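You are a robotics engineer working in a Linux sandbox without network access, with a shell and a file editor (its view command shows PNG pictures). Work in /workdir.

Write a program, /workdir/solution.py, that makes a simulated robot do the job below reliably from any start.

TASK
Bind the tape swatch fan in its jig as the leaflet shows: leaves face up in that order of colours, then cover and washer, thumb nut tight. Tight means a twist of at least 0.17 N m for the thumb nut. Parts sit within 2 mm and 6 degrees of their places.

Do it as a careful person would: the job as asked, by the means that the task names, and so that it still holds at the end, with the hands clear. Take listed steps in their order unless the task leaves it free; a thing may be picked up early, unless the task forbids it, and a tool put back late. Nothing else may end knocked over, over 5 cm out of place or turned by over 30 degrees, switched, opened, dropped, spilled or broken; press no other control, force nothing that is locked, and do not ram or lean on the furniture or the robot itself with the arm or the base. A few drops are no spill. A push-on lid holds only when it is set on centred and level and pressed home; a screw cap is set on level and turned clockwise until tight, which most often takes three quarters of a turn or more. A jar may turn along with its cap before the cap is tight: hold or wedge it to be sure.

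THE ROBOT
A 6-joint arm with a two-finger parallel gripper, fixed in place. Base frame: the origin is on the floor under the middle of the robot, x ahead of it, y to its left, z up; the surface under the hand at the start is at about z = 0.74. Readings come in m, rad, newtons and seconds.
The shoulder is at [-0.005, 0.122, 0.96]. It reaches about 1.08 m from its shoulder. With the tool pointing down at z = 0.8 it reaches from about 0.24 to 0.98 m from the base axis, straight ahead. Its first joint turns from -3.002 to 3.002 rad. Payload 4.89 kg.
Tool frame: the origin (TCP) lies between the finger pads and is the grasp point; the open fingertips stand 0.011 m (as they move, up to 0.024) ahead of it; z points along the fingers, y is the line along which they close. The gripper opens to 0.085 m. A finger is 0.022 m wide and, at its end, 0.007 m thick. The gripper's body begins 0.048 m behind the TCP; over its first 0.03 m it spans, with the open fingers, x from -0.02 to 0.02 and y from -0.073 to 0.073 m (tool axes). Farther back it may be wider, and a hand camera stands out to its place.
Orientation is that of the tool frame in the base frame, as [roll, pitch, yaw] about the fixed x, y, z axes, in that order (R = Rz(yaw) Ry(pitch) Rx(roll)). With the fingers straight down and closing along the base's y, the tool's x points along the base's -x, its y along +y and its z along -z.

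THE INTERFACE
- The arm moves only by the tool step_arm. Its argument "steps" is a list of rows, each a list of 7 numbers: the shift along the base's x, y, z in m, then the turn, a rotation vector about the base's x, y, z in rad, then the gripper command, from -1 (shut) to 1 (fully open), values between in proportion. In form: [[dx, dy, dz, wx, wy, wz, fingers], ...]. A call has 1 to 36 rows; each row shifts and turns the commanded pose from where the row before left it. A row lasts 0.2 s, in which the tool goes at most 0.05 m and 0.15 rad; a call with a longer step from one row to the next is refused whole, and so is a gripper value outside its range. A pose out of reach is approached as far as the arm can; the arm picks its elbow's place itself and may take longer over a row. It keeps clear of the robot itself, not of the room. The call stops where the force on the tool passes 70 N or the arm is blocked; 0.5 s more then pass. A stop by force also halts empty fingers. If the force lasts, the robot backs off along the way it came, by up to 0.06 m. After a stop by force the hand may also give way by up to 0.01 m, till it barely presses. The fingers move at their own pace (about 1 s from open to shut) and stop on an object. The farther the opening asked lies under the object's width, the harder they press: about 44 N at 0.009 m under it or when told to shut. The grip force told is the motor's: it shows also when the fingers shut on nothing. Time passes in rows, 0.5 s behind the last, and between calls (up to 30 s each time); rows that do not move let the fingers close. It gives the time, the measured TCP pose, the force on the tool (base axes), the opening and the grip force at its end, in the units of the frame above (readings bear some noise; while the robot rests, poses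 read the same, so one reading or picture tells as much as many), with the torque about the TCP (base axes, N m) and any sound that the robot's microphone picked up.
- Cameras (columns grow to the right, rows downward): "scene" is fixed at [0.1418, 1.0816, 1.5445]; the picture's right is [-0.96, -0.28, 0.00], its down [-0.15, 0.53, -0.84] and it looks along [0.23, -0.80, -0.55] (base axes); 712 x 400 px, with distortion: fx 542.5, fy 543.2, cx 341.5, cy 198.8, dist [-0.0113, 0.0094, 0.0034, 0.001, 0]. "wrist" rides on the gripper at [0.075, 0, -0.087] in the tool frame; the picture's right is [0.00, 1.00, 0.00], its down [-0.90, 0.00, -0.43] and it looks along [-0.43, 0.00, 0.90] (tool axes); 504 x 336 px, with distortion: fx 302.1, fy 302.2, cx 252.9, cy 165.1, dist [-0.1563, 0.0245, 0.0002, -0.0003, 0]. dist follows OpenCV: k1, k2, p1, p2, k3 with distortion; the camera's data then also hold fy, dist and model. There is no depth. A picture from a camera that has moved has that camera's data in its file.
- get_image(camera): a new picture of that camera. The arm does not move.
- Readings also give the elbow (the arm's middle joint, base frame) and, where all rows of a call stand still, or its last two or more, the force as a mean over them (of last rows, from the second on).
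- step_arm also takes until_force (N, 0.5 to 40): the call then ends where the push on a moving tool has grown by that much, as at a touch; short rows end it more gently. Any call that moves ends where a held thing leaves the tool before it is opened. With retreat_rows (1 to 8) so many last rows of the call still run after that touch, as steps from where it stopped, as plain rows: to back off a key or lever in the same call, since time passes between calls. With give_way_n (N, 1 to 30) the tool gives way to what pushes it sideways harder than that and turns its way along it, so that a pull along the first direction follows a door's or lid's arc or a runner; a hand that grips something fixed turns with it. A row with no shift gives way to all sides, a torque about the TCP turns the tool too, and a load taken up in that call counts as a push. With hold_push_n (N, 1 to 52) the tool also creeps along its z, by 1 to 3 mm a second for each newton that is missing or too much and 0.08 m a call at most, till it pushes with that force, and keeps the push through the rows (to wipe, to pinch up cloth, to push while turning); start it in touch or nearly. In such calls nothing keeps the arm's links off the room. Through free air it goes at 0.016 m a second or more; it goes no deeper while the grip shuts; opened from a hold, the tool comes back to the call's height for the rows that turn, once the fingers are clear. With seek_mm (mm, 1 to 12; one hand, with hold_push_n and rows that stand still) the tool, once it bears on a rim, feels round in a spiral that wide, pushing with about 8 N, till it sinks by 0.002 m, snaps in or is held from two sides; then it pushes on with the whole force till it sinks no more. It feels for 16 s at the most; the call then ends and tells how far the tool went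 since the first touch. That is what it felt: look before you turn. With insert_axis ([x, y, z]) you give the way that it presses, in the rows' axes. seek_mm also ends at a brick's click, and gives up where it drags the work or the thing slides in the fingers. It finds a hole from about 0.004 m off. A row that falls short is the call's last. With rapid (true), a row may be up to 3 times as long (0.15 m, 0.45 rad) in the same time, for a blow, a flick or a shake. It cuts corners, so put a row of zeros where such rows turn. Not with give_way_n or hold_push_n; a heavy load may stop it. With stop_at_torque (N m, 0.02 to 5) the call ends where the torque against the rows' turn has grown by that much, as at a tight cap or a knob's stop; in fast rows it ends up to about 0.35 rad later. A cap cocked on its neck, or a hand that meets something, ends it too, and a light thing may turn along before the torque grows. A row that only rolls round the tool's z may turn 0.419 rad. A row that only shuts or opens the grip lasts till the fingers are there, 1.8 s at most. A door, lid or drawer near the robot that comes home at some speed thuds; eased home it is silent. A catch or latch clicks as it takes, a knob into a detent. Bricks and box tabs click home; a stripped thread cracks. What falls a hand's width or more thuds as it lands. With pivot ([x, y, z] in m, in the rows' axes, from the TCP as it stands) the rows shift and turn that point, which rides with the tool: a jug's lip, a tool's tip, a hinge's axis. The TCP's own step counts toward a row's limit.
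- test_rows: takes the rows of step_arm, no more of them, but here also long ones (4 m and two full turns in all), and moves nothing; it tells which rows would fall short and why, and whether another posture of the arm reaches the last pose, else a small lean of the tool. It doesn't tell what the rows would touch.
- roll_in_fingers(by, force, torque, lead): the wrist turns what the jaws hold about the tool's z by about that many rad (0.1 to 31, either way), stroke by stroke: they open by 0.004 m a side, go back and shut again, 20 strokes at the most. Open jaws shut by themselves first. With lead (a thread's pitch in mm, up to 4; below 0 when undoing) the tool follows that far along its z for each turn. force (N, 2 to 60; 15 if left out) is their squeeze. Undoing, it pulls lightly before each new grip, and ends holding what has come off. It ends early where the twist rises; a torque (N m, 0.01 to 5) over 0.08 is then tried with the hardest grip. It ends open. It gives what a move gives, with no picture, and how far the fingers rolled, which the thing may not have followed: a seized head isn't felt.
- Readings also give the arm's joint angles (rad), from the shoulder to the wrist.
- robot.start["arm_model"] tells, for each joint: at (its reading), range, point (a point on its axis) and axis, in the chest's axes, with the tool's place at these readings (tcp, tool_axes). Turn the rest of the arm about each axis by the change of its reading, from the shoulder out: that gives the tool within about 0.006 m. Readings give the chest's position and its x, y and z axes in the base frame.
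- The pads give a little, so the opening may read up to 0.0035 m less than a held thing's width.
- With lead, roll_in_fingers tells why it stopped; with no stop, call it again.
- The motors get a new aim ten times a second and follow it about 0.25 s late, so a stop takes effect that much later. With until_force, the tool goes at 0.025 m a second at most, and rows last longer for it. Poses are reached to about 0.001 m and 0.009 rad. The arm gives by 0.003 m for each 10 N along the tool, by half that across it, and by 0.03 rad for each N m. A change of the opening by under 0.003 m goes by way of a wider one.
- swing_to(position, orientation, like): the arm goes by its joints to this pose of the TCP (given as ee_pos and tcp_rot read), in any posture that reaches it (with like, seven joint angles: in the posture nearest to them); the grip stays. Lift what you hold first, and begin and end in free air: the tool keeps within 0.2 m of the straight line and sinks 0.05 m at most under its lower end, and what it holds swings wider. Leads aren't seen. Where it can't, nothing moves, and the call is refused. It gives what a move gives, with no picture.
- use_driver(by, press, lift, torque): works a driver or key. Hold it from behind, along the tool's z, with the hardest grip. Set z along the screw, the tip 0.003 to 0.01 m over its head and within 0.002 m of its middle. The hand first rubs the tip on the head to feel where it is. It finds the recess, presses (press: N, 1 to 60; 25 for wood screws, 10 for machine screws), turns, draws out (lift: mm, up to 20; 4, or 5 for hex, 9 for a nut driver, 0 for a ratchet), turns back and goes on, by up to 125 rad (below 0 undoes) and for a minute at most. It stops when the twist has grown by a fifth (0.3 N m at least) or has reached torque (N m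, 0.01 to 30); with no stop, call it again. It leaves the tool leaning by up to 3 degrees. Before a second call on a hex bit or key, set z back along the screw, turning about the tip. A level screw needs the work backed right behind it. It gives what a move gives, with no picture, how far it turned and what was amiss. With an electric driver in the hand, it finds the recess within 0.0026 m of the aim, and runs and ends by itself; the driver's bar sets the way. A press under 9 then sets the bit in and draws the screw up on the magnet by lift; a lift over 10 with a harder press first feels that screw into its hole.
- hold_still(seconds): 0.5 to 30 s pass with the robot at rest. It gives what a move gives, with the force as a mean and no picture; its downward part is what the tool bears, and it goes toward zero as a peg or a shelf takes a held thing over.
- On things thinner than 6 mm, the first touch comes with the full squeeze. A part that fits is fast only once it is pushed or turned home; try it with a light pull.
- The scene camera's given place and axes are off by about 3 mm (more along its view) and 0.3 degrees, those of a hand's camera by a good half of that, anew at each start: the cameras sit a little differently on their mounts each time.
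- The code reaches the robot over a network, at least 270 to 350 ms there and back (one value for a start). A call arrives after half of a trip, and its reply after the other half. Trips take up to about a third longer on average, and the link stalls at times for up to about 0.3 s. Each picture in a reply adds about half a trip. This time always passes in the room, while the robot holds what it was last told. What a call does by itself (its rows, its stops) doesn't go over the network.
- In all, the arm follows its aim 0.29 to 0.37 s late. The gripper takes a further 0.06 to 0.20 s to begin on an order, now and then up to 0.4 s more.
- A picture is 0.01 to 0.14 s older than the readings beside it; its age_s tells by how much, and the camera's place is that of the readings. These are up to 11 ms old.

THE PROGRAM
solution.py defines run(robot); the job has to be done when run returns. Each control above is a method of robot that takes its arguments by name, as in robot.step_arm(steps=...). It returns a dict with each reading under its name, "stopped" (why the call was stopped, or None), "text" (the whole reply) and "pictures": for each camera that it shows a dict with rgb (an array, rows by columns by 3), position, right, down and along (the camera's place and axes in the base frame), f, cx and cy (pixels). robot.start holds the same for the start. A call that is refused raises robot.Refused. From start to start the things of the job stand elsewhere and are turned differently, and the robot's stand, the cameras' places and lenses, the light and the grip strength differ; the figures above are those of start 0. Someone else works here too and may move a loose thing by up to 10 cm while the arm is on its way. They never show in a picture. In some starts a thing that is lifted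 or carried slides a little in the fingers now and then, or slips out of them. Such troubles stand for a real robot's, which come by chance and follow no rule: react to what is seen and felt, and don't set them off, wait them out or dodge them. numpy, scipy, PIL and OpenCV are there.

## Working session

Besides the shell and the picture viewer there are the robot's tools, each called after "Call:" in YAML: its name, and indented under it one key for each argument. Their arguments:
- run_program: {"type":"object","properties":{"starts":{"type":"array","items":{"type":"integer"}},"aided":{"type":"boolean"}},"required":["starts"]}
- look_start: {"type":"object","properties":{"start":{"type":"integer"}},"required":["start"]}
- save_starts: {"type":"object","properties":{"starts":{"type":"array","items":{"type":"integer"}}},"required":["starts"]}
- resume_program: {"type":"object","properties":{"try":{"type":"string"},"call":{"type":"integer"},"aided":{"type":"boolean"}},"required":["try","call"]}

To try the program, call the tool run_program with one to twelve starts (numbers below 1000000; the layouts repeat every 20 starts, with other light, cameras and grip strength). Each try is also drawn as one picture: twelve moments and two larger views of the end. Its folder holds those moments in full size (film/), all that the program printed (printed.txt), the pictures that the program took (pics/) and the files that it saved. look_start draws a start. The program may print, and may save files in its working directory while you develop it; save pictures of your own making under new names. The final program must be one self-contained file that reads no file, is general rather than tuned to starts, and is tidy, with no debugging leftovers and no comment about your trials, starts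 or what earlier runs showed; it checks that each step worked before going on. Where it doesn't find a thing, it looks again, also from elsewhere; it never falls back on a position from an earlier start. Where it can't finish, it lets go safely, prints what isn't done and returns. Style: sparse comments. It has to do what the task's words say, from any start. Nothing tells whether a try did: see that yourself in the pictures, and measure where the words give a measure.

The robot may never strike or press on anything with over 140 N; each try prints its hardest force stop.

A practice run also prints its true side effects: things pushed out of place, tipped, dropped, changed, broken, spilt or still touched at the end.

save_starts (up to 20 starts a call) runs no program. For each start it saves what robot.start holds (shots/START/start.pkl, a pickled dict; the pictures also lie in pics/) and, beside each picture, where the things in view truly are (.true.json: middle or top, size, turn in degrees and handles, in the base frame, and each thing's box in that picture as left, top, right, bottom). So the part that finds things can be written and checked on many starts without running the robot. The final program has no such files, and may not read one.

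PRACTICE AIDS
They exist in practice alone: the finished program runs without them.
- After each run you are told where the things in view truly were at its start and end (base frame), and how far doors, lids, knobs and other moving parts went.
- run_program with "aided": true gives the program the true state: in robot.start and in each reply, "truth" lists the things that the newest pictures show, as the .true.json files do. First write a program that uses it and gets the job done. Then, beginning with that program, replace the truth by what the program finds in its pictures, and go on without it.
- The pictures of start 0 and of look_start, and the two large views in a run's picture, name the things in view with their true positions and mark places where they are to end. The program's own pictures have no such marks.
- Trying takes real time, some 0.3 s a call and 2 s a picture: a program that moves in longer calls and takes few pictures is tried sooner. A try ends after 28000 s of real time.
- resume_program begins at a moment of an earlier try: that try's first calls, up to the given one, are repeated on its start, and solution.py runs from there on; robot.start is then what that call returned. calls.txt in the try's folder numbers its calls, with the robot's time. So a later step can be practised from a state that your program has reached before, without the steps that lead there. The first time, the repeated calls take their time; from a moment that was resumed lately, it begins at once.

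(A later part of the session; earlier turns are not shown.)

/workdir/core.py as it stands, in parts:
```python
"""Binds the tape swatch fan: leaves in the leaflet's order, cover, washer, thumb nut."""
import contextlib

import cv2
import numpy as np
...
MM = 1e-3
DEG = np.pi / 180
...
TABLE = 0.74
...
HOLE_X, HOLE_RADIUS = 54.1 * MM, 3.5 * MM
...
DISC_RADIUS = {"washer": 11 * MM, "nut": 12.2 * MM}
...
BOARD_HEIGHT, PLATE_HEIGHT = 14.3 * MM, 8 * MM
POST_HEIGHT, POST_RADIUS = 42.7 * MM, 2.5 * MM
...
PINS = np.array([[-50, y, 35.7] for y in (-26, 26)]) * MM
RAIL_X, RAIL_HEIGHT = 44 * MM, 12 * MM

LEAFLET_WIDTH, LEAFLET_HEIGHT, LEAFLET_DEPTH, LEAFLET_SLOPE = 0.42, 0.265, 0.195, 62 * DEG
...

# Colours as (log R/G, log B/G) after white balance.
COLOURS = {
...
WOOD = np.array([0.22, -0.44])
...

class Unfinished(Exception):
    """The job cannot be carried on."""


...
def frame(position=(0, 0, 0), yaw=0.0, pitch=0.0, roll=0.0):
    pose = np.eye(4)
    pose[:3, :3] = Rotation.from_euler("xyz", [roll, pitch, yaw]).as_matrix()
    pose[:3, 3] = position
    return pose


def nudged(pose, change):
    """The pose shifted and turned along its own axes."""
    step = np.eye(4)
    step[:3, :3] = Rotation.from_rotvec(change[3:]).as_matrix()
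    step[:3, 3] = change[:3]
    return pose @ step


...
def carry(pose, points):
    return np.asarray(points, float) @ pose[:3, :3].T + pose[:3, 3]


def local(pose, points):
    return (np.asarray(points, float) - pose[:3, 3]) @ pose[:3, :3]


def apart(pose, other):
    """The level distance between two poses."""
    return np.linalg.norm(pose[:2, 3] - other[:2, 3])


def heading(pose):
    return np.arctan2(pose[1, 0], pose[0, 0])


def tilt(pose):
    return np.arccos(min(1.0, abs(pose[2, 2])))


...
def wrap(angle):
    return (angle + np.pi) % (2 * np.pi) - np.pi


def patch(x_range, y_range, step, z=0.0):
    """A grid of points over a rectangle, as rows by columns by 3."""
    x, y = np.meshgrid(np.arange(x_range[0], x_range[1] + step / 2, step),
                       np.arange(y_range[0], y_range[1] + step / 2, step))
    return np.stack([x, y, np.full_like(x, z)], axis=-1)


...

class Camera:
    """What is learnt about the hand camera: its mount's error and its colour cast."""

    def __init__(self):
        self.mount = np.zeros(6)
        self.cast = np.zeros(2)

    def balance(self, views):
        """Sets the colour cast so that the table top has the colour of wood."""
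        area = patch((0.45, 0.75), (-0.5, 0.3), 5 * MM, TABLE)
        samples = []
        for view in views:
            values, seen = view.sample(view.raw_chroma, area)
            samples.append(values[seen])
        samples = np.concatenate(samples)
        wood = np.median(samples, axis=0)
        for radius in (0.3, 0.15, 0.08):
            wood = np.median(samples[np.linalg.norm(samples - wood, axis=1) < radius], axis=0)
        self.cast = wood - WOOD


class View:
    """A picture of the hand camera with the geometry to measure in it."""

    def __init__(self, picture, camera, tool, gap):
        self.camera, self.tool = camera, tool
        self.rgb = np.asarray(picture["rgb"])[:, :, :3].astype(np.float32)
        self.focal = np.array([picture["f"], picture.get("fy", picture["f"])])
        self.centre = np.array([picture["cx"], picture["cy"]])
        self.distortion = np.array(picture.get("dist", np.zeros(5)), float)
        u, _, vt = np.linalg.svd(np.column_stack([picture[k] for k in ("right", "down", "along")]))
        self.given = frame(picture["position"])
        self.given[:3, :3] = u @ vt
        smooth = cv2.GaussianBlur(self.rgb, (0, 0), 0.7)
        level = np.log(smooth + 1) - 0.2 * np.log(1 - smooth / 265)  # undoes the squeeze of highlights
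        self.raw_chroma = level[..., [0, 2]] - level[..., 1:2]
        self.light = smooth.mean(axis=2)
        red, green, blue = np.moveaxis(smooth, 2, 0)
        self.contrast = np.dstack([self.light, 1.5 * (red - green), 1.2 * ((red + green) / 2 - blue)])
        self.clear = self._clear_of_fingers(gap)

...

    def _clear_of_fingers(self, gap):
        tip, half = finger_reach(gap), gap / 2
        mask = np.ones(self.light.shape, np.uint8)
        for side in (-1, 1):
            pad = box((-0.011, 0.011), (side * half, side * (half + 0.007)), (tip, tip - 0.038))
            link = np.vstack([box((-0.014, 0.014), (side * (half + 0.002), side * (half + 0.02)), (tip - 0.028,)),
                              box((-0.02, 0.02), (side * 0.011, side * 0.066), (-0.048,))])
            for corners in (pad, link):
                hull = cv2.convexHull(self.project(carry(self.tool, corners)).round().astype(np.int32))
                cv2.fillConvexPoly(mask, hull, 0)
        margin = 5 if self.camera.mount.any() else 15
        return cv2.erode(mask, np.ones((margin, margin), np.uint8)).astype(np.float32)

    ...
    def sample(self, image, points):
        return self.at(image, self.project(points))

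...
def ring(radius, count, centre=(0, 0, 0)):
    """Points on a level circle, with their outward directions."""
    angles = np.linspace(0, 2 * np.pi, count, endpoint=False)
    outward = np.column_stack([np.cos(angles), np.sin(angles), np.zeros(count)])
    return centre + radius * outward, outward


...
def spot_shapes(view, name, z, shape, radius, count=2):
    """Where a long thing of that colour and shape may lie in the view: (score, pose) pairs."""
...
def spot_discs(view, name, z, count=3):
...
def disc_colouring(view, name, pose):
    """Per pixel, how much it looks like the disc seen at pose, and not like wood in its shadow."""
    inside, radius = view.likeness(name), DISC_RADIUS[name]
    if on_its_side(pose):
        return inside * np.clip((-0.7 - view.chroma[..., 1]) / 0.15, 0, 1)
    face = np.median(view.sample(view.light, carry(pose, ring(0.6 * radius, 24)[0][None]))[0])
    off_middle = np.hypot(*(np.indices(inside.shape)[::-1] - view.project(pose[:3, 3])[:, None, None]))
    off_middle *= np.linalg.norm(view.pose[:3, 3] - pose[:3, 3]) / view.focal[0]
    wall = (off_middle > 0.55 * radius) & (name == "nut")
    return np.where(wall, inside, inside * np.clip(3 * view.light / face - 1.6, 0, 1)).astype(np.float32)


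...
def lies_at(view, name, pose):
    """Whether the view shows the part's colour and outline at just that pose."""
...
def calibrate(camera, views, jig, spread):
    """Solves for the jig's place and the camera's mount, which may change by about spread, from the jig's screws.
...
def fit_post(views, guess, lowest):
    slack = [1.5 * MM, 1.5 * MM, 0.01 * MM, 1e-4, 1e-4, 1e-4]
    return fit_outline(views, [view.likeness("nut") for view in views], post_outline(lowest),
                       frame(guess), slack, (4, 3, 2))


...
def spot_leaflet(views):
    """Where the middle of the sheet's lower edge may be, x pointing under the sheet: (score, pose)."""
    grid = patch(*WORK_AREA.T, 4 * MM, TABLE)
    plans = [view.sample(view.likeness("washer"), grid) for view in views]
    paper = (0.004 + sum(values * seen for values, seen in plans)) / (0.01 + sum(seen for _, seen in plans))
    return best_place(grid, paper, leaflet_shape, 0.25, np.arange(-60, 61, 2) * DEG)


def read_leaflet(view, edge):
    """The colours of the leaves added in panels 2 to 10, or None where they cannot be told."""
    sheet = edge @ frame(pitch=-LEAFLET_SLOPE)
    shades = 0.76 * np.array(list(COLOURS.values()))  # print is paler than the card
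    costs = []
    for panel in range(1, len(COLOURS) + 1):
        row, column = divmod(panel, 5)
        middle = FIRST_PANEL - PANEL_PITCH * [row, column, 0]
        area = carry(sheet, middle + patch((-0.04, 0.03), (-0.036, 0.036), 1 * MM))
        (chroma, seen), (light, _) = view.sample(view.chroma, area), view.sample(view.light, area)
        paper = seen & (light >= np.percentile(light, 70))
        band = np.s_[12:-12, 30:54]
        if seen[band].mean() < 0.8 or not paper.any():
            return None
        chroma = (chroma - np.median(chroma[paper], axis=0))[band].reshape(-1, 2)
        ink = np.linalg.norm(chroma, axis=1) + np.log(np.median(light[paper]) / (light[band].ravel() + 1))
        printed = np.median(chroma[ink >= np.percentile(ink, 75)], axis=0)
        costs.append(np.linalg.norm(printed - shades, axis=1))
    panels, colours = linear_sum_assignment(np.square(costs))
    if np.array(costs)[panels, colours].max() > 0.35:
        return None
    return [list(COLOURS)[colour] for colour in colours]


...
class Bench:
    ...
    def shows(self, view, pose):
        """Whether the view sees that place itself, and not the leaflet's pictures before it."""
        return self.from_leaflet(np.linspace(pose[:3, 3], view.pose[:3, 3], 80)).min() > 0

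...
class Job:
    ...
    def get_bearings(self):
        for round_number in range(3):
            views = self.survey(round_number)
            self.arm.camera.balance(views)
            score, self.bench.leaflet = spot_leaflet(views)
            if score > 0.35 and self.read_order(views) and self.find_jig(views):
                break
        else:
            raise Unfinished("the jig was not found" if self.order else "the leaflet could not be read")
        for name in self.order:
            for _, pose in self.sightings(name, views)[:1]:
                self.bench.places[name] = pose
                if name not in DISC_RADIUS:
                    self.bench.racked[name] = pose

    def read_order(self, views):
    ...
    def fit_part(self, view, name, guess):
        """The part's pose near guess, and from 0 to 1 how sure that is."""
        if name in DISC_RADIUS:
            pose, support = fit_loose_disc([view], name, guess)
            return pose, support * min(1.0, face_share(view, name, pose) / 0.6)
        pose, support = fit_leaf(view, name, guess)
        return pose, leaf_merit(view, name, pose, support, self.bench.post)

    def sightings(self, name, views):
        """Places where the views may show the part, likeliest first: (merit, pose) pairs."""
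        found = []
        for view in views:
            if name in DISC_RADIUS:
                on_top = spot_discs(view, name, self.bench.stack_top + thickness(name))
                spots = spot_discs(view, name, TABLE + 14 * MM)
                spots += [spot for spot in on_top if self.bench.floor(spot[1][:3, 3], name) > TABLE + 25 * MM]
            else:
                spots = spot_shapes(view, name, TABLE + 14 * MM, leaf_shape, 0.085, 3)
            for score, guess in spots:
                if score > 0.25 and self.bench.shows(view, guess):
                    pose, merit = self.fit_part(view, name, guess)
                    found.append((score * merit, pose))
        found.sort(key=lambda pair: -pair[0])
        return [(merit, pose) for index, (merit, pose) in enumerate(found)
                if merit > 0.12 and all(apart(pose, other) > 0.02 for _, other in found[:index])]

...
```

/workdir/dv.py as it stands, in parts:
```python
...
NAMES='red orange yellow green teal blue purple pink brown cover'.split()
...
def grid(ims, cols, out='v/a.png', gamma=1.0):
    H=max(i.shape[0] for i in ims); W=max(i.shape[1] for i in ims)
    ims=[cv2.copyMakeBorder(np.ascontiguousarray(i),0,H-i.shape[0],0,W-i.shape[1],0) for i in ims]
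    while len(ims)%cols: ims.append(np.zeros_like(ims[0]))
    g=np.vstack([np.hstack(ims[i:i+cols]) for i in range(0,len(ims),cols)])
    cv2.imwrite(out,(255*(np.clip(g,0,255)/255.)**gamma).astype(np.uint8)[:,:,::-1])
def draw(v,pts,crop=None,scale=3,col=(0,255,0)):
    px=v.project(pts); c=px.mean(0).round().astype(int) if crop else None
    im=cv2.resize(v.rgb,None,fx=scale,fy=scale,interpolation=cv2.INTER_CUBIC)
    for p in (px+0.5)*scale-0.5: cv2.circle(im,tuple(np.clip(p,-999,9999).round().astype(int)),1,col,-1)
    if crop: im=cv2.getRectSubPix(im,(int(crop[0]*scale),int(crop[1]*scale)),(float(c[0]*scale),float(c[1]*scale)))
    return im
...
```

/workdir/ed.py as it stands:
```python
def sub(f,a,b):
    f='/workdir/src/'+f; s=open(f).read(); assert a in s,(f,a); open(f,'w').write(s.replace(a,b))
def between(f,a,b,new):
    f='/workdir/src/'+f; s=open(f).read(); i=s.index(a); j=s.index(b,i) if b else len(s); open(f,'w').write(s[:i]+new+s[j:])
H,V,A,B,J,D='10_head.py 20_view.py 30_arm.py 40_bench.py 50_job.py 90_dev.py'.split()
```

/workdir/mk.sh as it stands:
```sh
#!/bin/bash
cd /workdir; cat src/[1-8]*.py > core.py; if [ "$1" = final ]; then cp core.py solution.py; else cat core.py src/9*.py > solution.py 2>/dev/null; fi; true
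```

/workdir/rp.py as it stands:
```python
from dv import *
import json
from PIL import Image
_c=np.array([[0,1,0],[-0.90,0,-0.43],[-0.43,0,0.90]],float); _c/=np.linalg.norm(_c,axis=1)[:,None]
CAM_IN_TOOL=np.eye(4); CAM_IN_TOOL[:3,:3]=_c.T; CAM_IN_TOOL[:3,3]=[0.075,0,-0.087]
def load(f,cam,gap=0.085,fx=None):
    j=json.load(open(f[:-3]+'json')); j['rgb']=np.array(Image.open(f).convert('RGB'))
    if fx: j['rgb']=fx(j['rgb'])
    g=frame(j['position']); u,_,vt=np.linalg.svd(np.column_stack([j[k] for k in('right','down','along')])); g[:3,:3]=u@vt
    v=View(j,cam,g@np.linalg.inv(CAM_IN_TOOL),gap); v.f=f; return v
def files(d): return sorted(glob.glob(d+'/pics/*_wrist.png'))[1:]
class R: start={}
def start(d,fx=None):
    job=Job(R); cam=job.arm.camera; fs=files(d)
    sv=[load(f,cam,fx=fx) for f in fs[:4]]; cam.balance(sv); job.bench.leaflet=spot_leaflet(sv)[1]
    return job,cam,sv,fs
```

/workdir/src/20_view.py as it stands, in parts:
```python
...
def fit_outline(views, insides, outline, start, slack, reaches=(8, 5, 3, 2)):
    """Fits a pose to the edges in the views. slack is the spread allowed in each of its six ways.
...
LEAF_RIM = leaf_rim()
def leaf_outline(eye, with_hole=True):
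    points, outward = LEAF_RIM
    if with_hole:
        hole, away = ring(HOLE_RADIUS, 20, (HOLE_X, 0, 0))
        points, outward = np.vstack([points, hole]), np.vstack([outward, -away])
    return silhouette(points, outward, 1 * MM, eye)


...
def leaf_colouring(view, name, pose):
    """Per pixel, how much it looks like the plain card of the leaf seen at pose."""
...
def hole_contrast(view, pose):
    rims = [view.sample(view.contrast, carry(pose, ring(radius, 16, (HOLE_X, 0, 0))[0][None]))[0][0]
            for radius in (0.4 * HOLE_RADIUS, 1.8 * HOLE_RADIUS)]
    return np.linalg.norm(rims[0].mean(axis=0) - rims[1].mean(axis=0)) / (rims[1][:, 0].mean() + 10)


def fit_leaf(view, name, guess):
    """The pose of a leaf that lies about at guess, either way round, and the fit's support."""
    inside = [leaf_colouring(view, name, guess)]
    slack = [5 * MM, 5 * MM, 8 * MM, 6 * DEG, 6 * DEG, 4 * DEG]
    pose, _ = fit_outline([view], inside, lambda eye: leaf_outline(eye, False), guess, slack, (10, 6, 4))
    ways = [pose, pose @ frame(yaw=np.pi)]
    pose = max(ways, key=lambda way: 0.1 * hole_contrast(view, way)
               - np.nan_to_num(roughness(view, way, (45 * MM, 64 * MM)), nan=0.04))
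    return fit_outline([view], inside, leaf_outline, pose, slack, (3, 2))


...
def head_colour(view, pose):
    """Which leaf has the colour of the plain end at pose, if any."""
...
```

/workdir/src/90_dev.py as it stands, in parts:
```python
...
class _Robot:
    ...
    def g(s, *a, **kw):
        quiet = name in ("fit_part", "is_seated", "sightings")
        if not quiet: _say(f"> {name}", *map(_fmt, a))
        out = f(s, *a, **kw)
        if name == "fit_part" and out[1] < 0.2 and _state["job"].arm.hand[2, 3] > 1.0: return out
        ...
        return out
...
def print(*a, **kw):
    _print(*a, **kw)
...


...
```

```bash
cd /workdir && cp core.py core_v1.py && cat > t26.py <<'EOF'
from rp import *
D=pickle.load(open('ds.pkl','rb'))
def ch(v,o):
    l=np.log(v+o)-0.2*np.log(1-v/265); return l[...,[0,2]]-l[...,1:2]
head=np.concatenate([patch((50*MM,60*MM),b,2*MM) for b in ((-15*MM,-8*MM),(8*MM,15*MM))])
acc={}
def add(k,v,pts,w):
    a,m=v.sample(v.rgb,pts)
    if m.mean()>0.95: acc.setdefault(k,[]).append((np.median(a.reshape(-1,3),0),w))
for x in D:
    job,cam,sv,fs=start(x['d'])
    w=np.median(np.concatenate([a[s] for a,s in (v.sample(v.rgb,patch((0.45,0.75),(-0.5,0.3),5*MM,TABLE)) for v in sv)]),0)
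    acc.setdefault('wood',[]).append((w,w))
    for f,kind,name,pose in x['items']:
        add(name+' close',load(f,cam),carry(pose,head),w)
        if kind=='rack':
            for v in sv: add(name+' far',v,carry(pose,head),w)
    for v in sv:
        add('board',v,carry(x['jig'],patch((-0.04,0.03),(-0.012,0.012),2*MM)),w)
        add('paper',v,carry(job.bench.leaflet@frame(pitch=-LEAFLET_SLOPE),patch((0.004,0.012),(-0.15,0.15),4*MM)),w)
        for name in ('nut','washer'):
            job.bench.jig=x['jig']; job.bench.post=x['post']
            for sc,p in spot_discs(v,name,TABLE+(14 if name=='nut' else 24)*MM,1):
                if sc>0.5 and job.bench.shows(v,p): add(name+' far',v,carry(p,ring(7.5*MM,24)[0][None]),w)
    if len(x['items'])==30:
        add('nut close',load(fs[-1],cam),carry(frame([*x['post'][:2],0.800]),ring(7.5*MM,24)[0][None]),w)
pickle.dump(acc,open('acc.pkl','wb'))
for k,R in acc.items():
    s=f'{k:13s} n{len(R):3d}'
    for o,W in ((1,WOOD),(11,np.array([0.21,-0.41]))):
        c=np.array([ch(a,o)-ch(w,o)+W for a,w in R]); m=np.median(c,0); s+=f'  {m} {np.percentile(np.linalg.norm(c-m,axis=1),[90,100])}'
    print(s, np.median([a.mean() for a,w in R]).round())
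EOF
python3 t26.py
```

```text
wood          n 30  [ 0.22 -0.44] [0. 0.]  [ 0.21 -0.41] [0. 0.] 143.0
red close     n 90  [ 1.06 -0.18] [0.09 0.41]  [ 0.89 -0.13] [0.07 0.14] 49.0
red far       n 72  [ 1.12 -0.12] [0.14 0.26]  [ 1.03 -0.1 ] [0.15 0.26] 102.0
orange close  n 90  [ 0.65 -0.99] [0.14 0.44]  [ 0.59 -0.8 ] [0.08 0.13] 71.0
orange far    n 43  [ 0.69 -0.91] [0.14 0.26]  [ 0.65 -0.83] [0.14 0.22] 136.0
yellow close  n 90  [ 0.23 -1.3 ] [0.1  0.51]  [ 0.21 -1.1 ] [0.07 0.1 ] 83.0
yellow far    n 66  [ 0.23 -1.32] [0.19 0.4 ]  [ 0.22 -1.2 ] [0.18 0.33] 150.0
green close   n 90  [-0.53 -0.74] [0.09 0.32]  [-0.45 -0.63] [0.07 0.09] 51.0
green far     n 44  [-0.58 -0.75] [0.08 0.17]  [-0.54 -0.69] [0.1  0.19] 101.0
teal close    n 90  [-0.93 -0.08] [0.08 0.25]  [-0.76 -0.07] [0.07 0.11] 53.0
teal far      n 51  [-0.93 -0.05] [0.1 0.2]  [-0.82 -0.05] [0.13 0.26] 101.0
blue close    n 90  [-0.38  0.51] [0.08 0.1 ]  [-0.31  0.45] [0.09 0.13] 55.0
blue far      n 41  [-0.37  0.61] [0.09 0.2 ]  [-0.34  0.57] [0.13 0.22] 110.0
purple close  n 90  [0.36 0.56] [0.07 0.23]  [0.3  0.48] [0.08 0.14] 56.0
purple far    n 59  [0.35 0.65] [0.11 0.18]  [0.31 0.6 ] [0.13 0.21] 110.0
pink close    n 90  [0.55 0.07] [0.08 0.11]  [0.5  0.07] [0.08 0.13] 91.0
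pink far      n 40  [0.56 0.13] [0.12 0.18]  [0.53 0.13] [0.12 0.18] 178.0
brown close   n 88  [ 0.39 -0.44] [0.09 0.3 ]  [ 0.32 -0.34] [0.06 0.13] 43.0
brown far     n 76  [ 0.39 -0.37] [0.09 0.15]  [ 0.36 -0.32] [0.08 0.15] 89.0
cover close   n 87  [ 0.02 -0.08] [0.08 0.15]  [ 0.01 -0.05] [0.07 0.1 ] 29.0
cover far     n 39  [ 0.01 -0.05] [0.06 0.08]  [ 0.01 -0.04] [0.07 0.08] 57.0
board         n 71  [ 0.36 -0.41] [0.14 0.27]  [ 0.32 -0.35] [0.11 0.19] 88.0
paper         n 12  [ 0.08 -0.21] [0.08 0.1 ]  [ 0.07 -0.19] [0.07 0.09] 117.0
nut far       n 53  [ 0.29 -1.03] [0.26 0.43]  [ 0.27 -0.91] [0.15 0.36] 106.0
washer far    n 69  [ 0.02 -0.12] [0.13 0.2 ]  [ 0.02 -0.12] [0.13 0.2 ] 220.0
nut close     n 29  [ 0.26 -1.24] [0.23 0.33]  [ 0.22 -0.9 ] [0.07 0.09] 42.0
```

```bash
cd /workdir && cat > e14.py <<'EOF'
from ed import *
sub(H,"import contextlib\n","import contextlib\nfrom functools import cached_property\n")
between(H,"# Colours as (log R/G","\n\nclass Unfinished",'''# Colours as (log R/G, log B/G) after white balance. With BLACK added to the levels, they hold in any light.
BLACK = 11
COLOURS = {
    "red": (0.95, -0.12), "orange": (0.62, -0.81), "yellow": (0.21, -1.14),
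    "green": (-0.49, -0.66), "teal": (-0.79, -0.05), "blue": (-0.32, 0.52),
    "purple": (0.30, 0.55), "pink": (0.51, 0.11), "brown": (0.34, -0.32),
}
WOOD, WOOD_LIGHT = np.array([0.21, -0.41]), 135
SHADES = {**COLOURS, "board": (0.33, -0.34), "nut": (0.24, -0.92), "cover": (0, 0), "washer": (0, 0)}
''')
between(V,"class Camera:","class View:",'''class Camera:
    """What is learnt about the hand camera: its mount's error, its colour cast and the gain it needs."""

    def __init__(self):
        self.mount = np.zeros(6)
        self.cast, self.gain = np.zeros(2), 1.0

    def balance(self, views):
        """Sets the cast and the gain so that the table top looks like well lit wood."""
        area = patch((0.45, 0.75), (-0.5, 0.3), 5 * MM, TABLE)
        samples = [view.sample(view.smooth, area) for view in views]
        samples = np.concatenate([values[seen] for values, seen in samples])
        chroma = chroma_of(samples)
        wood = np.median(chroma, axis=0)
        for radius in (0.3, 0.15, 0.08):
            wood = np.median(chroma[np.linalg.norm(chroma - wood, axis=1) < radius], axis=0)
        self.cast = wood - WOOD
        self.gain = max(1.0, (WOOD_LIGHT + BLACK) / (float(np.median(samples.mean(axis=1))) + BLACK))


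def chroma_of(rgb):
    level = np.log(rgb + BLACK) - 0.2 * np.log(1 - rgb / 265)  # undoes the squeeze of highlights
    return level[..., [0, 2]] - level[..., 1:2]


''')
between(V,"        smooth = cv2.GaussianBlur(self.rgb","    def _clear_of_fingers",'''        self.smooth = cv2.GaussianBlur(self.rgb, (0, 0), 0.7)
        self.clear = self._clear_of_fingers(gap)

    @property
    def pose(self):
        return nudged(self.given, self.camera.mount)

    @cached_property
    def chroma(self):
        return (chroma_of(self.smooth) - self.camera.cast).astype(np.float32)

    @cached_property
    def light(self):
        return (self.smooth.mean(axis=2) + BLACK) * self.camera.gain - BLACK

    @cached_property
    def contrast(self):
        red, green, blue = np.moveaxis(self.smooth * self.camera.gain, 2, 0)
        return np.dstack([self.light, 1.5 * (red - green), 1.2 * ((red + green) / 2 - blue)])

''')
sub(V,"mask = np.ones(self.light.shape, np.uint8)","mask = np.ones(self.rgb.shape[:2], np.uint8)")
sub(V,"(-0.7 - view.chroma[..., 1]) / 0.15","(-0.62 - view.chroma[..., 1]) / 0.13")
sub(V,"shades = 0.76 * np.array","shades = 0.8 * np.array")
EOF
python3 e14.py; ./mk.sh final
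cat > reg.py <<'EOF'
import sys
from rp import *
import core, importlib
from multiprocessing import Pool
ver, cond = sys.argv[1], sys.argv[2]
M=importlib.import_module(ver)
import rp; rp.View=M.View; rp.Job=M.Job; rp.spot_leaflet=M.spot_leaflet
def lin(a): a=a/255; return np.where(a<0.04045,a/12.92,((a+0.055)/1.055)**2.4)
def enc(l): l=np.clip(l,0,1); return 255*np.where(l<0.0031308,12.92*l,1.055*l**(1/2.4)-0.055)
rng=np.random.default_rng(0)
def mk(c):
    def fx(a):
        if 'dark' in c: a=enc(lin(a)*0.2)+rng.normal(0,0.8,a.shape)
        if 'noise' in c: a=a+rng.normal(0,5,a.shape[:2])[...,None]+rng.normal(0,3,a.shape)
        return np.clip(a,0,255).round().astype(np.uint8)
    return fx
def one(x):
    fx=None if cond=='plain' or '88813' in x['d'] else mk(cond); o={}
    job,cam,sv,fs=start(x['d'],fx); b=job.bench; L=lambda f,g=0.085: load(f,cam,g,fx)
    o['leaflet']=M.spot_leaflet(sv)[0]
    v=L(fs[4]); b.leaflet=M.spot_leaflet(sv+[v])[1]; o['order']=float(M.read_leaflet(v,b.leaflet)==NAMES[:9])
    spots=sorted([s for v in sv for s in M.spot_shapes(v,'board',TABLE+BOARD_HEIGHT,M.nest_shape,0.09) if b.shows(v,s[1])],key=lambda s:-s[0])
    good=[i for i,s in enumerate(spots) if apart(s[1],x['jig'])<0.012]; o['jigrank']=-good[0] if good else -9
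    close=[L(f) for f in fs[5:x['first']-3]]
    b.jig,o['screws']=M.calibrate(cam,close,spots[good[0]][1] if good else x['jig'],(3*MM,0.3*DEG))
    if abs(wrap(heading(b.jig)-heading(x['jig'])))>1: b.jig=b.jig@frame(yaw=np.pi)
    p,o['post']=M.fit_post([L(f) for f in fs[x['first']-3:x['first']]],carry(b.jig,(HOLE_X,0,POST_HEIGHT)),3*MM); b.post=p[:3,3]
    for f,kind,name,pose in x['items']:
        if kind=='rack':
            s=job.sightings(name,sv); g=[m for m,p in s[:1] if apart(p,pose)<0.015]; o['sight '+name]=g[0] if g else 0.0
            p,m=job.fit_part(L(f),name,pose); o['rack '+name]=m*(apart(p,pose)<0.015); o.setdefault('poses',{})[name]=p
        if kind=='seat':
            seat=b.seat(name); o['seat '+name]=float(M.lies_at(L(f),name,seat)); b.stack.append(name)
    for name in ('washer','nut'):
        st=b.stack; b.stack=[]; s=job.sightings(name,sv); b.stack=st; o['sight '+name]=s[0][0] if s else 0.0; o['poses'][name]=s[0][1] if s else np.eye(4)
        if s and len(x['items'])==30:
            c=[i for i in range(x['after'],len(fs)) if apart(x['hands'][i]@frame((0.04,0,0)),s[0][1])<0.015 and x['hands'][i][2,3]<0.86]
            if c: o['close '+name]=job.fit_part(L(fs[c[0]]),name,s[0][1])[1]
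    if len(x['items'])==30:
        b.stack.append('washer'); o['seat nut']=float(M.lies_at(L(fs[-1]),'nut',b.seat('nut')))
    return o
D=pickle.load(open('ds.pkl','rb')); D=D[::int(sys.argv[3])] if len(sys.argv)>3 else D
O=Pool(2).map(one,D); pickle.dump(O,open(f'reg_{ver}_{cond}.pkl','wb'))
print('==',ver,cond); s=''
for k in O[0]:
    if k=='poses': continue
    v=np.array([o[k] for o in O if k in o],float)
    if k.startswith('seat') or k=='order':
        if v.min()<1: s+=f'{k} fails {int((v<1).sum())}; '
    else: s+=f'{k} {np.sort(v)[0]:.2f}/{np.sort(v)[1]:.2f}/{np.median(v):.2f}; '
print(s)
EOF
export OMP_NUM_THREADS=1 OPENBLAS_NUM_THREADS=1; time python3 reg.py core_v1 plain; python3 reg.py core plain
```

```text
Still running in the background as job /tmp/bash_jobs.1000/b93d5e9268ac (pid 6573).
```

```bash
cat /tmp/bash_jobs.1000/b93d5e9268ac/std*; ps aux | grep reg.py | head -4 | cut -c1-150; uptime
```

```text
real	13m18.297s
user	23m19.581s
sys	0m40.892s
== core_v1 plain
leaflet 0.46/0.53/0.71; jigrank -2.00/0.00/0.00; screws 10.00/10.00/12.00; post 0.29/0.48/0.64; sight red 0.77/0.80/0.87; rack red 0.94/0.95/1.00; sight orange 0.00/0.24/0.57; rack orange 0.93/0.94/1.00; sight yellow 0.00/0.35/0.60; rack yellow 0.92/0.92/0.97; sight green 0.69/0.74/0.85; rack green 0.94/0.94/1.00; sight teal 0.00/0.73/0.85; rack teal 0.90/0.93/1.00; sight blue 0.76/0.79/0.88; rack blue 0.88/0.92/0.99; sight purple 0.79/0.81/0.87; rack purple 0.96/0.97/1.00; sight pink 0.29/0.62/0.87; rack pink 0.94/0.97/1.00; sight brown 0.56/0.61/0.72; rack brown 0.00/0.17/0.98; sight cover 0.53/0.53/0.68; rack cover 0.96/0.98/1.00; sight washer 0.57/0.75/0.92; close washer 0.00/0.08/1.00; sight nut 0.00/0.00/0.97; close nut 0.00/0.70/0.88; 
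agent     6913  0.0  0.0   4320  2664 ?        S    01:52   0:00 grep reg.py
 01:52:55 up  9:06,  0 users,  load average: 1.99, 2.60, 2.26
```

```bash
while [ ! -f /tmp/bash_jobs.1000/b93d5e9268ac/rc ]; do sleep 5; done; tail -2 /tmp/bash_jobs.1000/b93d5e9268ac/stdout; cd /workdir; cat > cmpreg.py <<'EOF'
from dv import *
D=pickle.load(open('ds.pkl','rb'))
A,B=(pickle.load(open(f'reg_{a}.pkl','rb')) for a in sys.argv[1:3]); step=int(sys.argv[3]) if len(sys.argv)>3 else 1
A=A[::step]; D=D[::step]
for x,a,b in zip(D,A,B):
    low=[f'{k} {a.get(k,-1):.2f}>{b[k]:.2f}' for k in b if k!='poses' and b[k]<(0.7 if k[:4] in('rack','clos','seat','orde') else 0.3) and not (k=='jigrank' and b[k]==0)]
    mv=[f'{n} moved {apart(a["poses"][n],p)*1e3:.1f}' for n,p in b['poses'].items() if n in a['poses'] and apart(a['poses'][n],p)>(0.003 if n in DISC_RADIUS else 0.0015)]
    if low or mv: print(x['d'].split('start')[1],low,mv)
EOF
python3 cmpreg.py core_v1_plain core_plain
```

```text
== core plain
leaflet 0.50/0.54/0.72; jigrank -2.00/0.00/0.00; screws 10.00/10.00/12.00; post 0.39/0.56/0.65; sight red 0.78/0.82/0.87; rack red 0.94/0.95/1.00; sight orange 0.00/0.00/0.56; rack orange 0.91/0.94/0.97; sight yellow 0.00/0.37/0.63; rack yellow 0.91/0.92/0.96; sight green 0.66/0.77/0.84; rack green 0.93/0.94/1.00; sight teal 0.41/0.71/0.84; rack teal 0.90/0.93/1.00; sight blue 0.77/0.78/0.90; rack blue 0.88/0.92/0.99; sight purple 0.76/0.78/0.88; rack purple 0.96/0.97/1.00; sight pink 0.00/0.54/0.83; rack pink 0.94/0.97/1.00; sight brown 0.38/0.47/0.62; rack brown 0.52/0.94/0.98; sight cover 0.55/0.58/0.71; rack cover 0.96/0.98/1.00; sight washer 0.57/0.77/0.93; close washer 0.00/0.08/1.00; sight nut 0.00/0.00/0.97; close nut 0.00/0.78/0.91; 
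44 ['sight yellow 0.43>0.00'] ['washer moved 4.3']
47 ['close washer 0.08>0.08'] []
50 ['sight nut 0.00>0.00'] []
51 ['rack brown 0.17>0.52'] ['brown moved 2.2']
52 ['jigrank -2.00>-2.00', 'sight nut 0.00>0.00'] []
55 ['sight orange 0.24>0.29'] []
57 ['close washer 0.00>0.00'] []
2345 ['close nut 0.00>0.00'] []
24689 ['sight orange 0.00>0.00', 'sight pink 0.29>0.00'] []
400007 ['close washer 0.12>0.12'] []
777715 ['sight orange 0.40>0.00'] ['washer moved 4.6']
```

```bash
cd /workdir && export OMP_NUM_THREADS=1; cat > t27.py <<'EOF'
from rp import *
D={x['d'].split('start')[1]:x for x in pickle.load(open('ds.pkl','rb'))}; ims=[]
head=np.concatenate([patch((50*MM,60*MM),b,2*MM) for b in ((-15*MM,-8*MM),(8*MM,15*MM))])
for s,name,far in (('51','brown',0),('44','yellow',1),('24689','orange',1),('24689','pink',1),('777715','orange',1),('55','orange',1)):
    x=D[s]; job,cam,sv,fs=start(x['d']); cam.mount=np.full(6,1e-9); job.bench.post=x['post']
    f,_,_,pose=[i for i in x['items'] if i[1]=='rack' and i[2]==name][0]
    vs=sorted(sv,key=lambda v:-v.sample(v.light,carry(pose,LEAF_RIM[0][None]))[1].mean()+apart(v.pose,pose))[:1] if far else [load(f,cam)]
    for v in vs:
        p,sup=fit_leaf(v,name,pose); sp=[(round(a,2),round(apart(b,pose)*1e3)) for a,b in spot_shapes(v,name,TABLE+14*MM,leaf_shape,0.085,3)]
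        print(s,name,'sup %.2f hole %.2f'%(sup,hole_contrast(v,p)),head_colour(v,p),np.median(v.sample(v.chroma,carry(pose,head))[0].reshape(-1,2),0),np.median(v.sample(v.rgb,carry(pose,head))[0].reshape(-1,3),0).round(),'z %.0f'%(p[2,3]*1e3),sp, cam.cast)
        ims.append(draw(v,carry(p,LEAF_RIM[0][::3]),(200,200) if far else (260,260),1.5 if far else 300/260))
grid(ims,3)
EOF
python3 t27.py
```

```text
51 brown sup 0.99 hole 0.70 brown [ 0.32 -0.3 ] [60. 43. 29.] z 757 [(0.77, 6), (0.77, 6), (0.74, 8)] [-0.02 -0.02]
44 yellow sup 0.92 hole 0.43 yellow [ 0.02 -1.37] [255. 255. 101.] z 753 [(0.56, 115), (0.5, 151), (0.44, 105)] [-0.02 -0.04]
24689 orange sup 0.79 hole 0.47 orange [ 0.54 -0.84] [255. 207. 104.] z 754 [(0.4, 20), (0.55, 92), (0.55, 92)] [ 0.   -0.02]
24689 pink sup 0.87 hole 0.43 pink [0.41 0.29] [255. 223. 247.] z 752 [(0.21, 15), (0.21, 15)] [ 0.   -0.02]
777715 orange sup 0.95 hole 0.78 orange [ 0.69 -0.78] [255. 172.  75.] z 752 [(0.6, 170), (0.4, 364), (0.58, 155)] [ 0.13 -0.12]
55 orange sup 0.79 hole 0.73 orange [ 0.46 -0.63] [242. 181.  94.] z 754 [(0.37, 10), (0.3, 305), (0.1, 282)] [ 0.08 -0.11]
```

View /workdir/v/a.png

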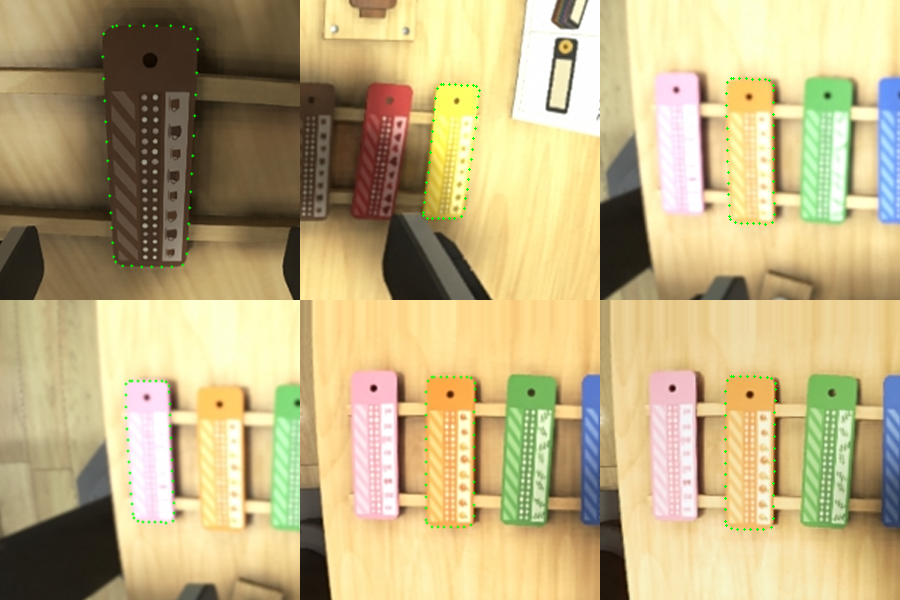

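```bash
cd /workdir && export OMP_NUM_THREADS=1 OPENBLAS_NUM_THREADS=1; cat > e15.py <<'EOF'
from ed import *
sub(H,"RAIL_X, RAIL_HEIGHT = 44 * MM, 12 * MM","RAIL_X, RAIL_HEIGHT, RACK_PITCH = 44 * MM, 12 * MM, 73 * MM")
sub(J,"""                spots = spot_shapes(view, name, TABLE + 14 * MM, leaf_shape, 0.085, 3)
""","""                beside = [pose @ frame((0, side * RACK_PITCH, 0))
                          for pose in self.bench.racked.values() for side in (-1, 1)]
                spots = spot_shapes(view, name, TABLE + 14 * MM, leaf_shape, 0.085, 3)
                spots += [(0.5, guess) for guess in beside if head_colour(view, guess) == name]
""")
sub(J,"""        for name in self.order:
            for _, pose in self.sightings(name, views)[:1]:
                self.bench.places[name] = pose
                if name not in DISC_RADIUS:
                    self.bench.racked[name] = pose
""","""        for name in 2 * self.order:  # leaves found in the first pass point to their neighbours
            if name not in self.bench.places:
                for _, pose in self.sightings(name, views)[:1]:
                    self.bench.places[name] = pose
                    if name not in DISC_RADIUS:
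                        self.bench.racked[name] = pose
""")
EOF
python3 e15.py; ./mk.sh final
python3 - <<'EOF'
s=open('/workdir/reg.py').read()
s=s.replace("""    for f,kind,name,pose in x['items']:
        if kind=='rack':
            s=job.sightings(name,sv); g=""","""    S={}
    for name in 2*NAMES:
        if name not in b.racked:
            S[name]=job.sightings(name,sv)
            if S[name]: b.racked[name]=S[name][0][1]
    for f,kind,name,pose in x['items']:
        if kind=='rack':
            s=S[name]; g=""")
s=s.replace("if c: o['close '+name]=job.fit_part(L(fs[c[0]]),name,s[0][1])[1]","""if c:
                v=L(fs[c[0]]); m=job.fit_part(v,name,s[0][1])[1]
                o['close '+name]=m if m>0.65 else max([m]+[job.fit_part(v,name,p)[1] for _,p in job.sightings(name,[v])[:2]])""")
open('/workdir/reg.py','w').write(s)
EOF
cat > t28.py <<'EOF'
from rp import *
D={x['d'].split('start')[1]:x for x in pickle.load(open('ds.pkl','rb'))}
x=D['51']; job,cam,sv,fs=start(x['d']); job.bench.post=x['post']
calibrate(cam,[load(f,cam) for f in fs[5:x['first']-3]],x['jig'],(3*MM,0.3*DEG))
f,_,_,pose=[i for i in x['items'] if i[1]=='rack' and i[2]=='brown'][0]; v=load(f,cam); ims=[]
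for dx,dz in ((0,0),(2,0),(0,3)):
    g=pose@frame((dx*MM,0,dz*MM)); p,sup=fit_leaf(v,'brown',g); print(local(pose,p[:3,3])*1e3,round(tilt(p)/DEG,1),round(sup,2),round(hole_contrast(v,p),2),head_colour(v,p))
    if not dx and not dz: ims+=[draw(v,carry(p,LEAF_RIM[0][::2]),(200,260),1.5), draw(type('V',(),dict(rgb=np.dstack([leaf_colouring(v,'brown',g)*255]*3),project=v.project)),carry(p,LEAF_RIM[0][::2]),(200,260),1.5)]
grid(ims,2)
EOF
python3 t28.py; python3 reg.py core noise 5
```

```text
[-1.57  4.77  0.14] 3.2 0.57 0.7 brown
[-1.59  5.03  0.09] 2.8 0.57 0.7 brown
[-1.39  2.88  0.08] 1.0 0.37 0.2 brown
== core noise
leaflet 0.49/0.57/0.73; jigrank 0.00/0.00/0.00; screws 11.00/11.00/12.00; post 0.45/0.57/0.58; sight red 0.83/0.86/0.86; rack red 0.95/0.96/0.97; sight orange 0.27/0.48/0.52; rack orange 0.93/0.94/0.96; sight yellow 0.52/0.57/0.63; rack yellow 0.92/0.94/0.96; sight green 0.80/0.81/0.83; rack green 0.96/0.97/1.00; sight teal 0.81/0.82/0.82; rack teal 0.97/0.98/0.99; sight blue 0.86/0.86/0.87; rack blue 0.88/0.93/0.99; sight purple 0.80/0.81/0.87; rack purple 0.96/0.97/0.99; sight pink 0.55/0.71/0.76; rack pink 0.98/0.98/1.00; sight brown 0.46/0.51/0.55; rack brown 0.76/0.88/0.91; sight cover 0.64/0.64/0.72; rack cover 0.95/0.98/0.99; sight washer 0.81/0.85/0.91; close washer 1.00/1.00/1.00; sight nut 0.00/0.83/0.85; close nut 0.80/0.82/0.84; 
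```

View /workdir/v/a.png

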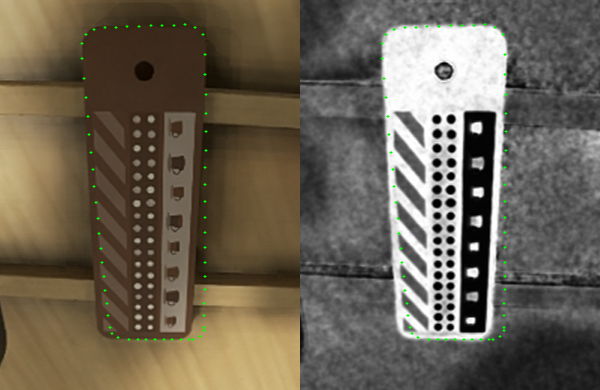

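```bash
cd /workdir && export OMP_NUM_THREADS=1 OPENBLAS_NUM_THREADS=1; cat > e16.py <<'EOF'
from ed import *
sub(V,"""    pose, _ = fit_outline([view], inside, lambda eye: leaf_outline(eye, False), guess, slack, (10, 6, 4))
""","""    fits = [fit_outline([view], inside, lambda eye: leaf_outline(eye, False), guess @ frame((0, y, 0)), slack,
                        (10, 6, 4)) for y in (0, -3 * MM, 3 * MM)]  # a tape's edge may pass for the rim
    pose, _ = max(fits, key=lambda fit: fit[1])
""")
EOF
python3 e16.py; ./mk.sh; python3 t28.py; python3 reg.py core darknoise 6
```

```text
[-1.69  7.42  0.07] 0.4 0.99 0.7 brown
[-1.69  7.42  0.07] 0.4 0.99 0.7 brown
[-1.69  7.42  0.05] 0.4 0.99 0.7 brown
== core darknoise
leaflet 0.37/0.40/0.48; jigrank 0.00/0.00/0.00; screws 10.00/11.00/13.00; post 0.30/0.35/0.44; sight red 0.76/0.76/0.78; rack red 0.85/0.90/0.90; sight orange 0.00/0.29/0.46; rack orange 0.88/0.90/0.93; sight yellow 0.52/0.53/0.57; rack yellow 0.89/0.92/0.96; sight green 0.60/0.64/0.76; rack green 0.86/0.90/0.94; sight teal 0.72/0.74/0.74; rack teal 0.92/0.95/0.98; sight blue 0.57/0.70/0.76; rack blue 0.92/0.93/0.95; sight purple 0.73/0.76/0.80; rack purple 0.89/0.94/0.94; sight pink 0.00/0.72/0.74; rack pink 0.87/0.90/0.95; sight brown 0.34/0.43/0.47; rack brown 0.55/0.77/0.78; sight cover 0.39/0.42/0.44; rack cover 0.82/0.85/0.87; sight washer 0.66/0.84/0.87; close washer 0.58/0.84/0.84; sight nut 0.00/0.77/0.78; close nut 0.74/0.78/0.82; 
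```

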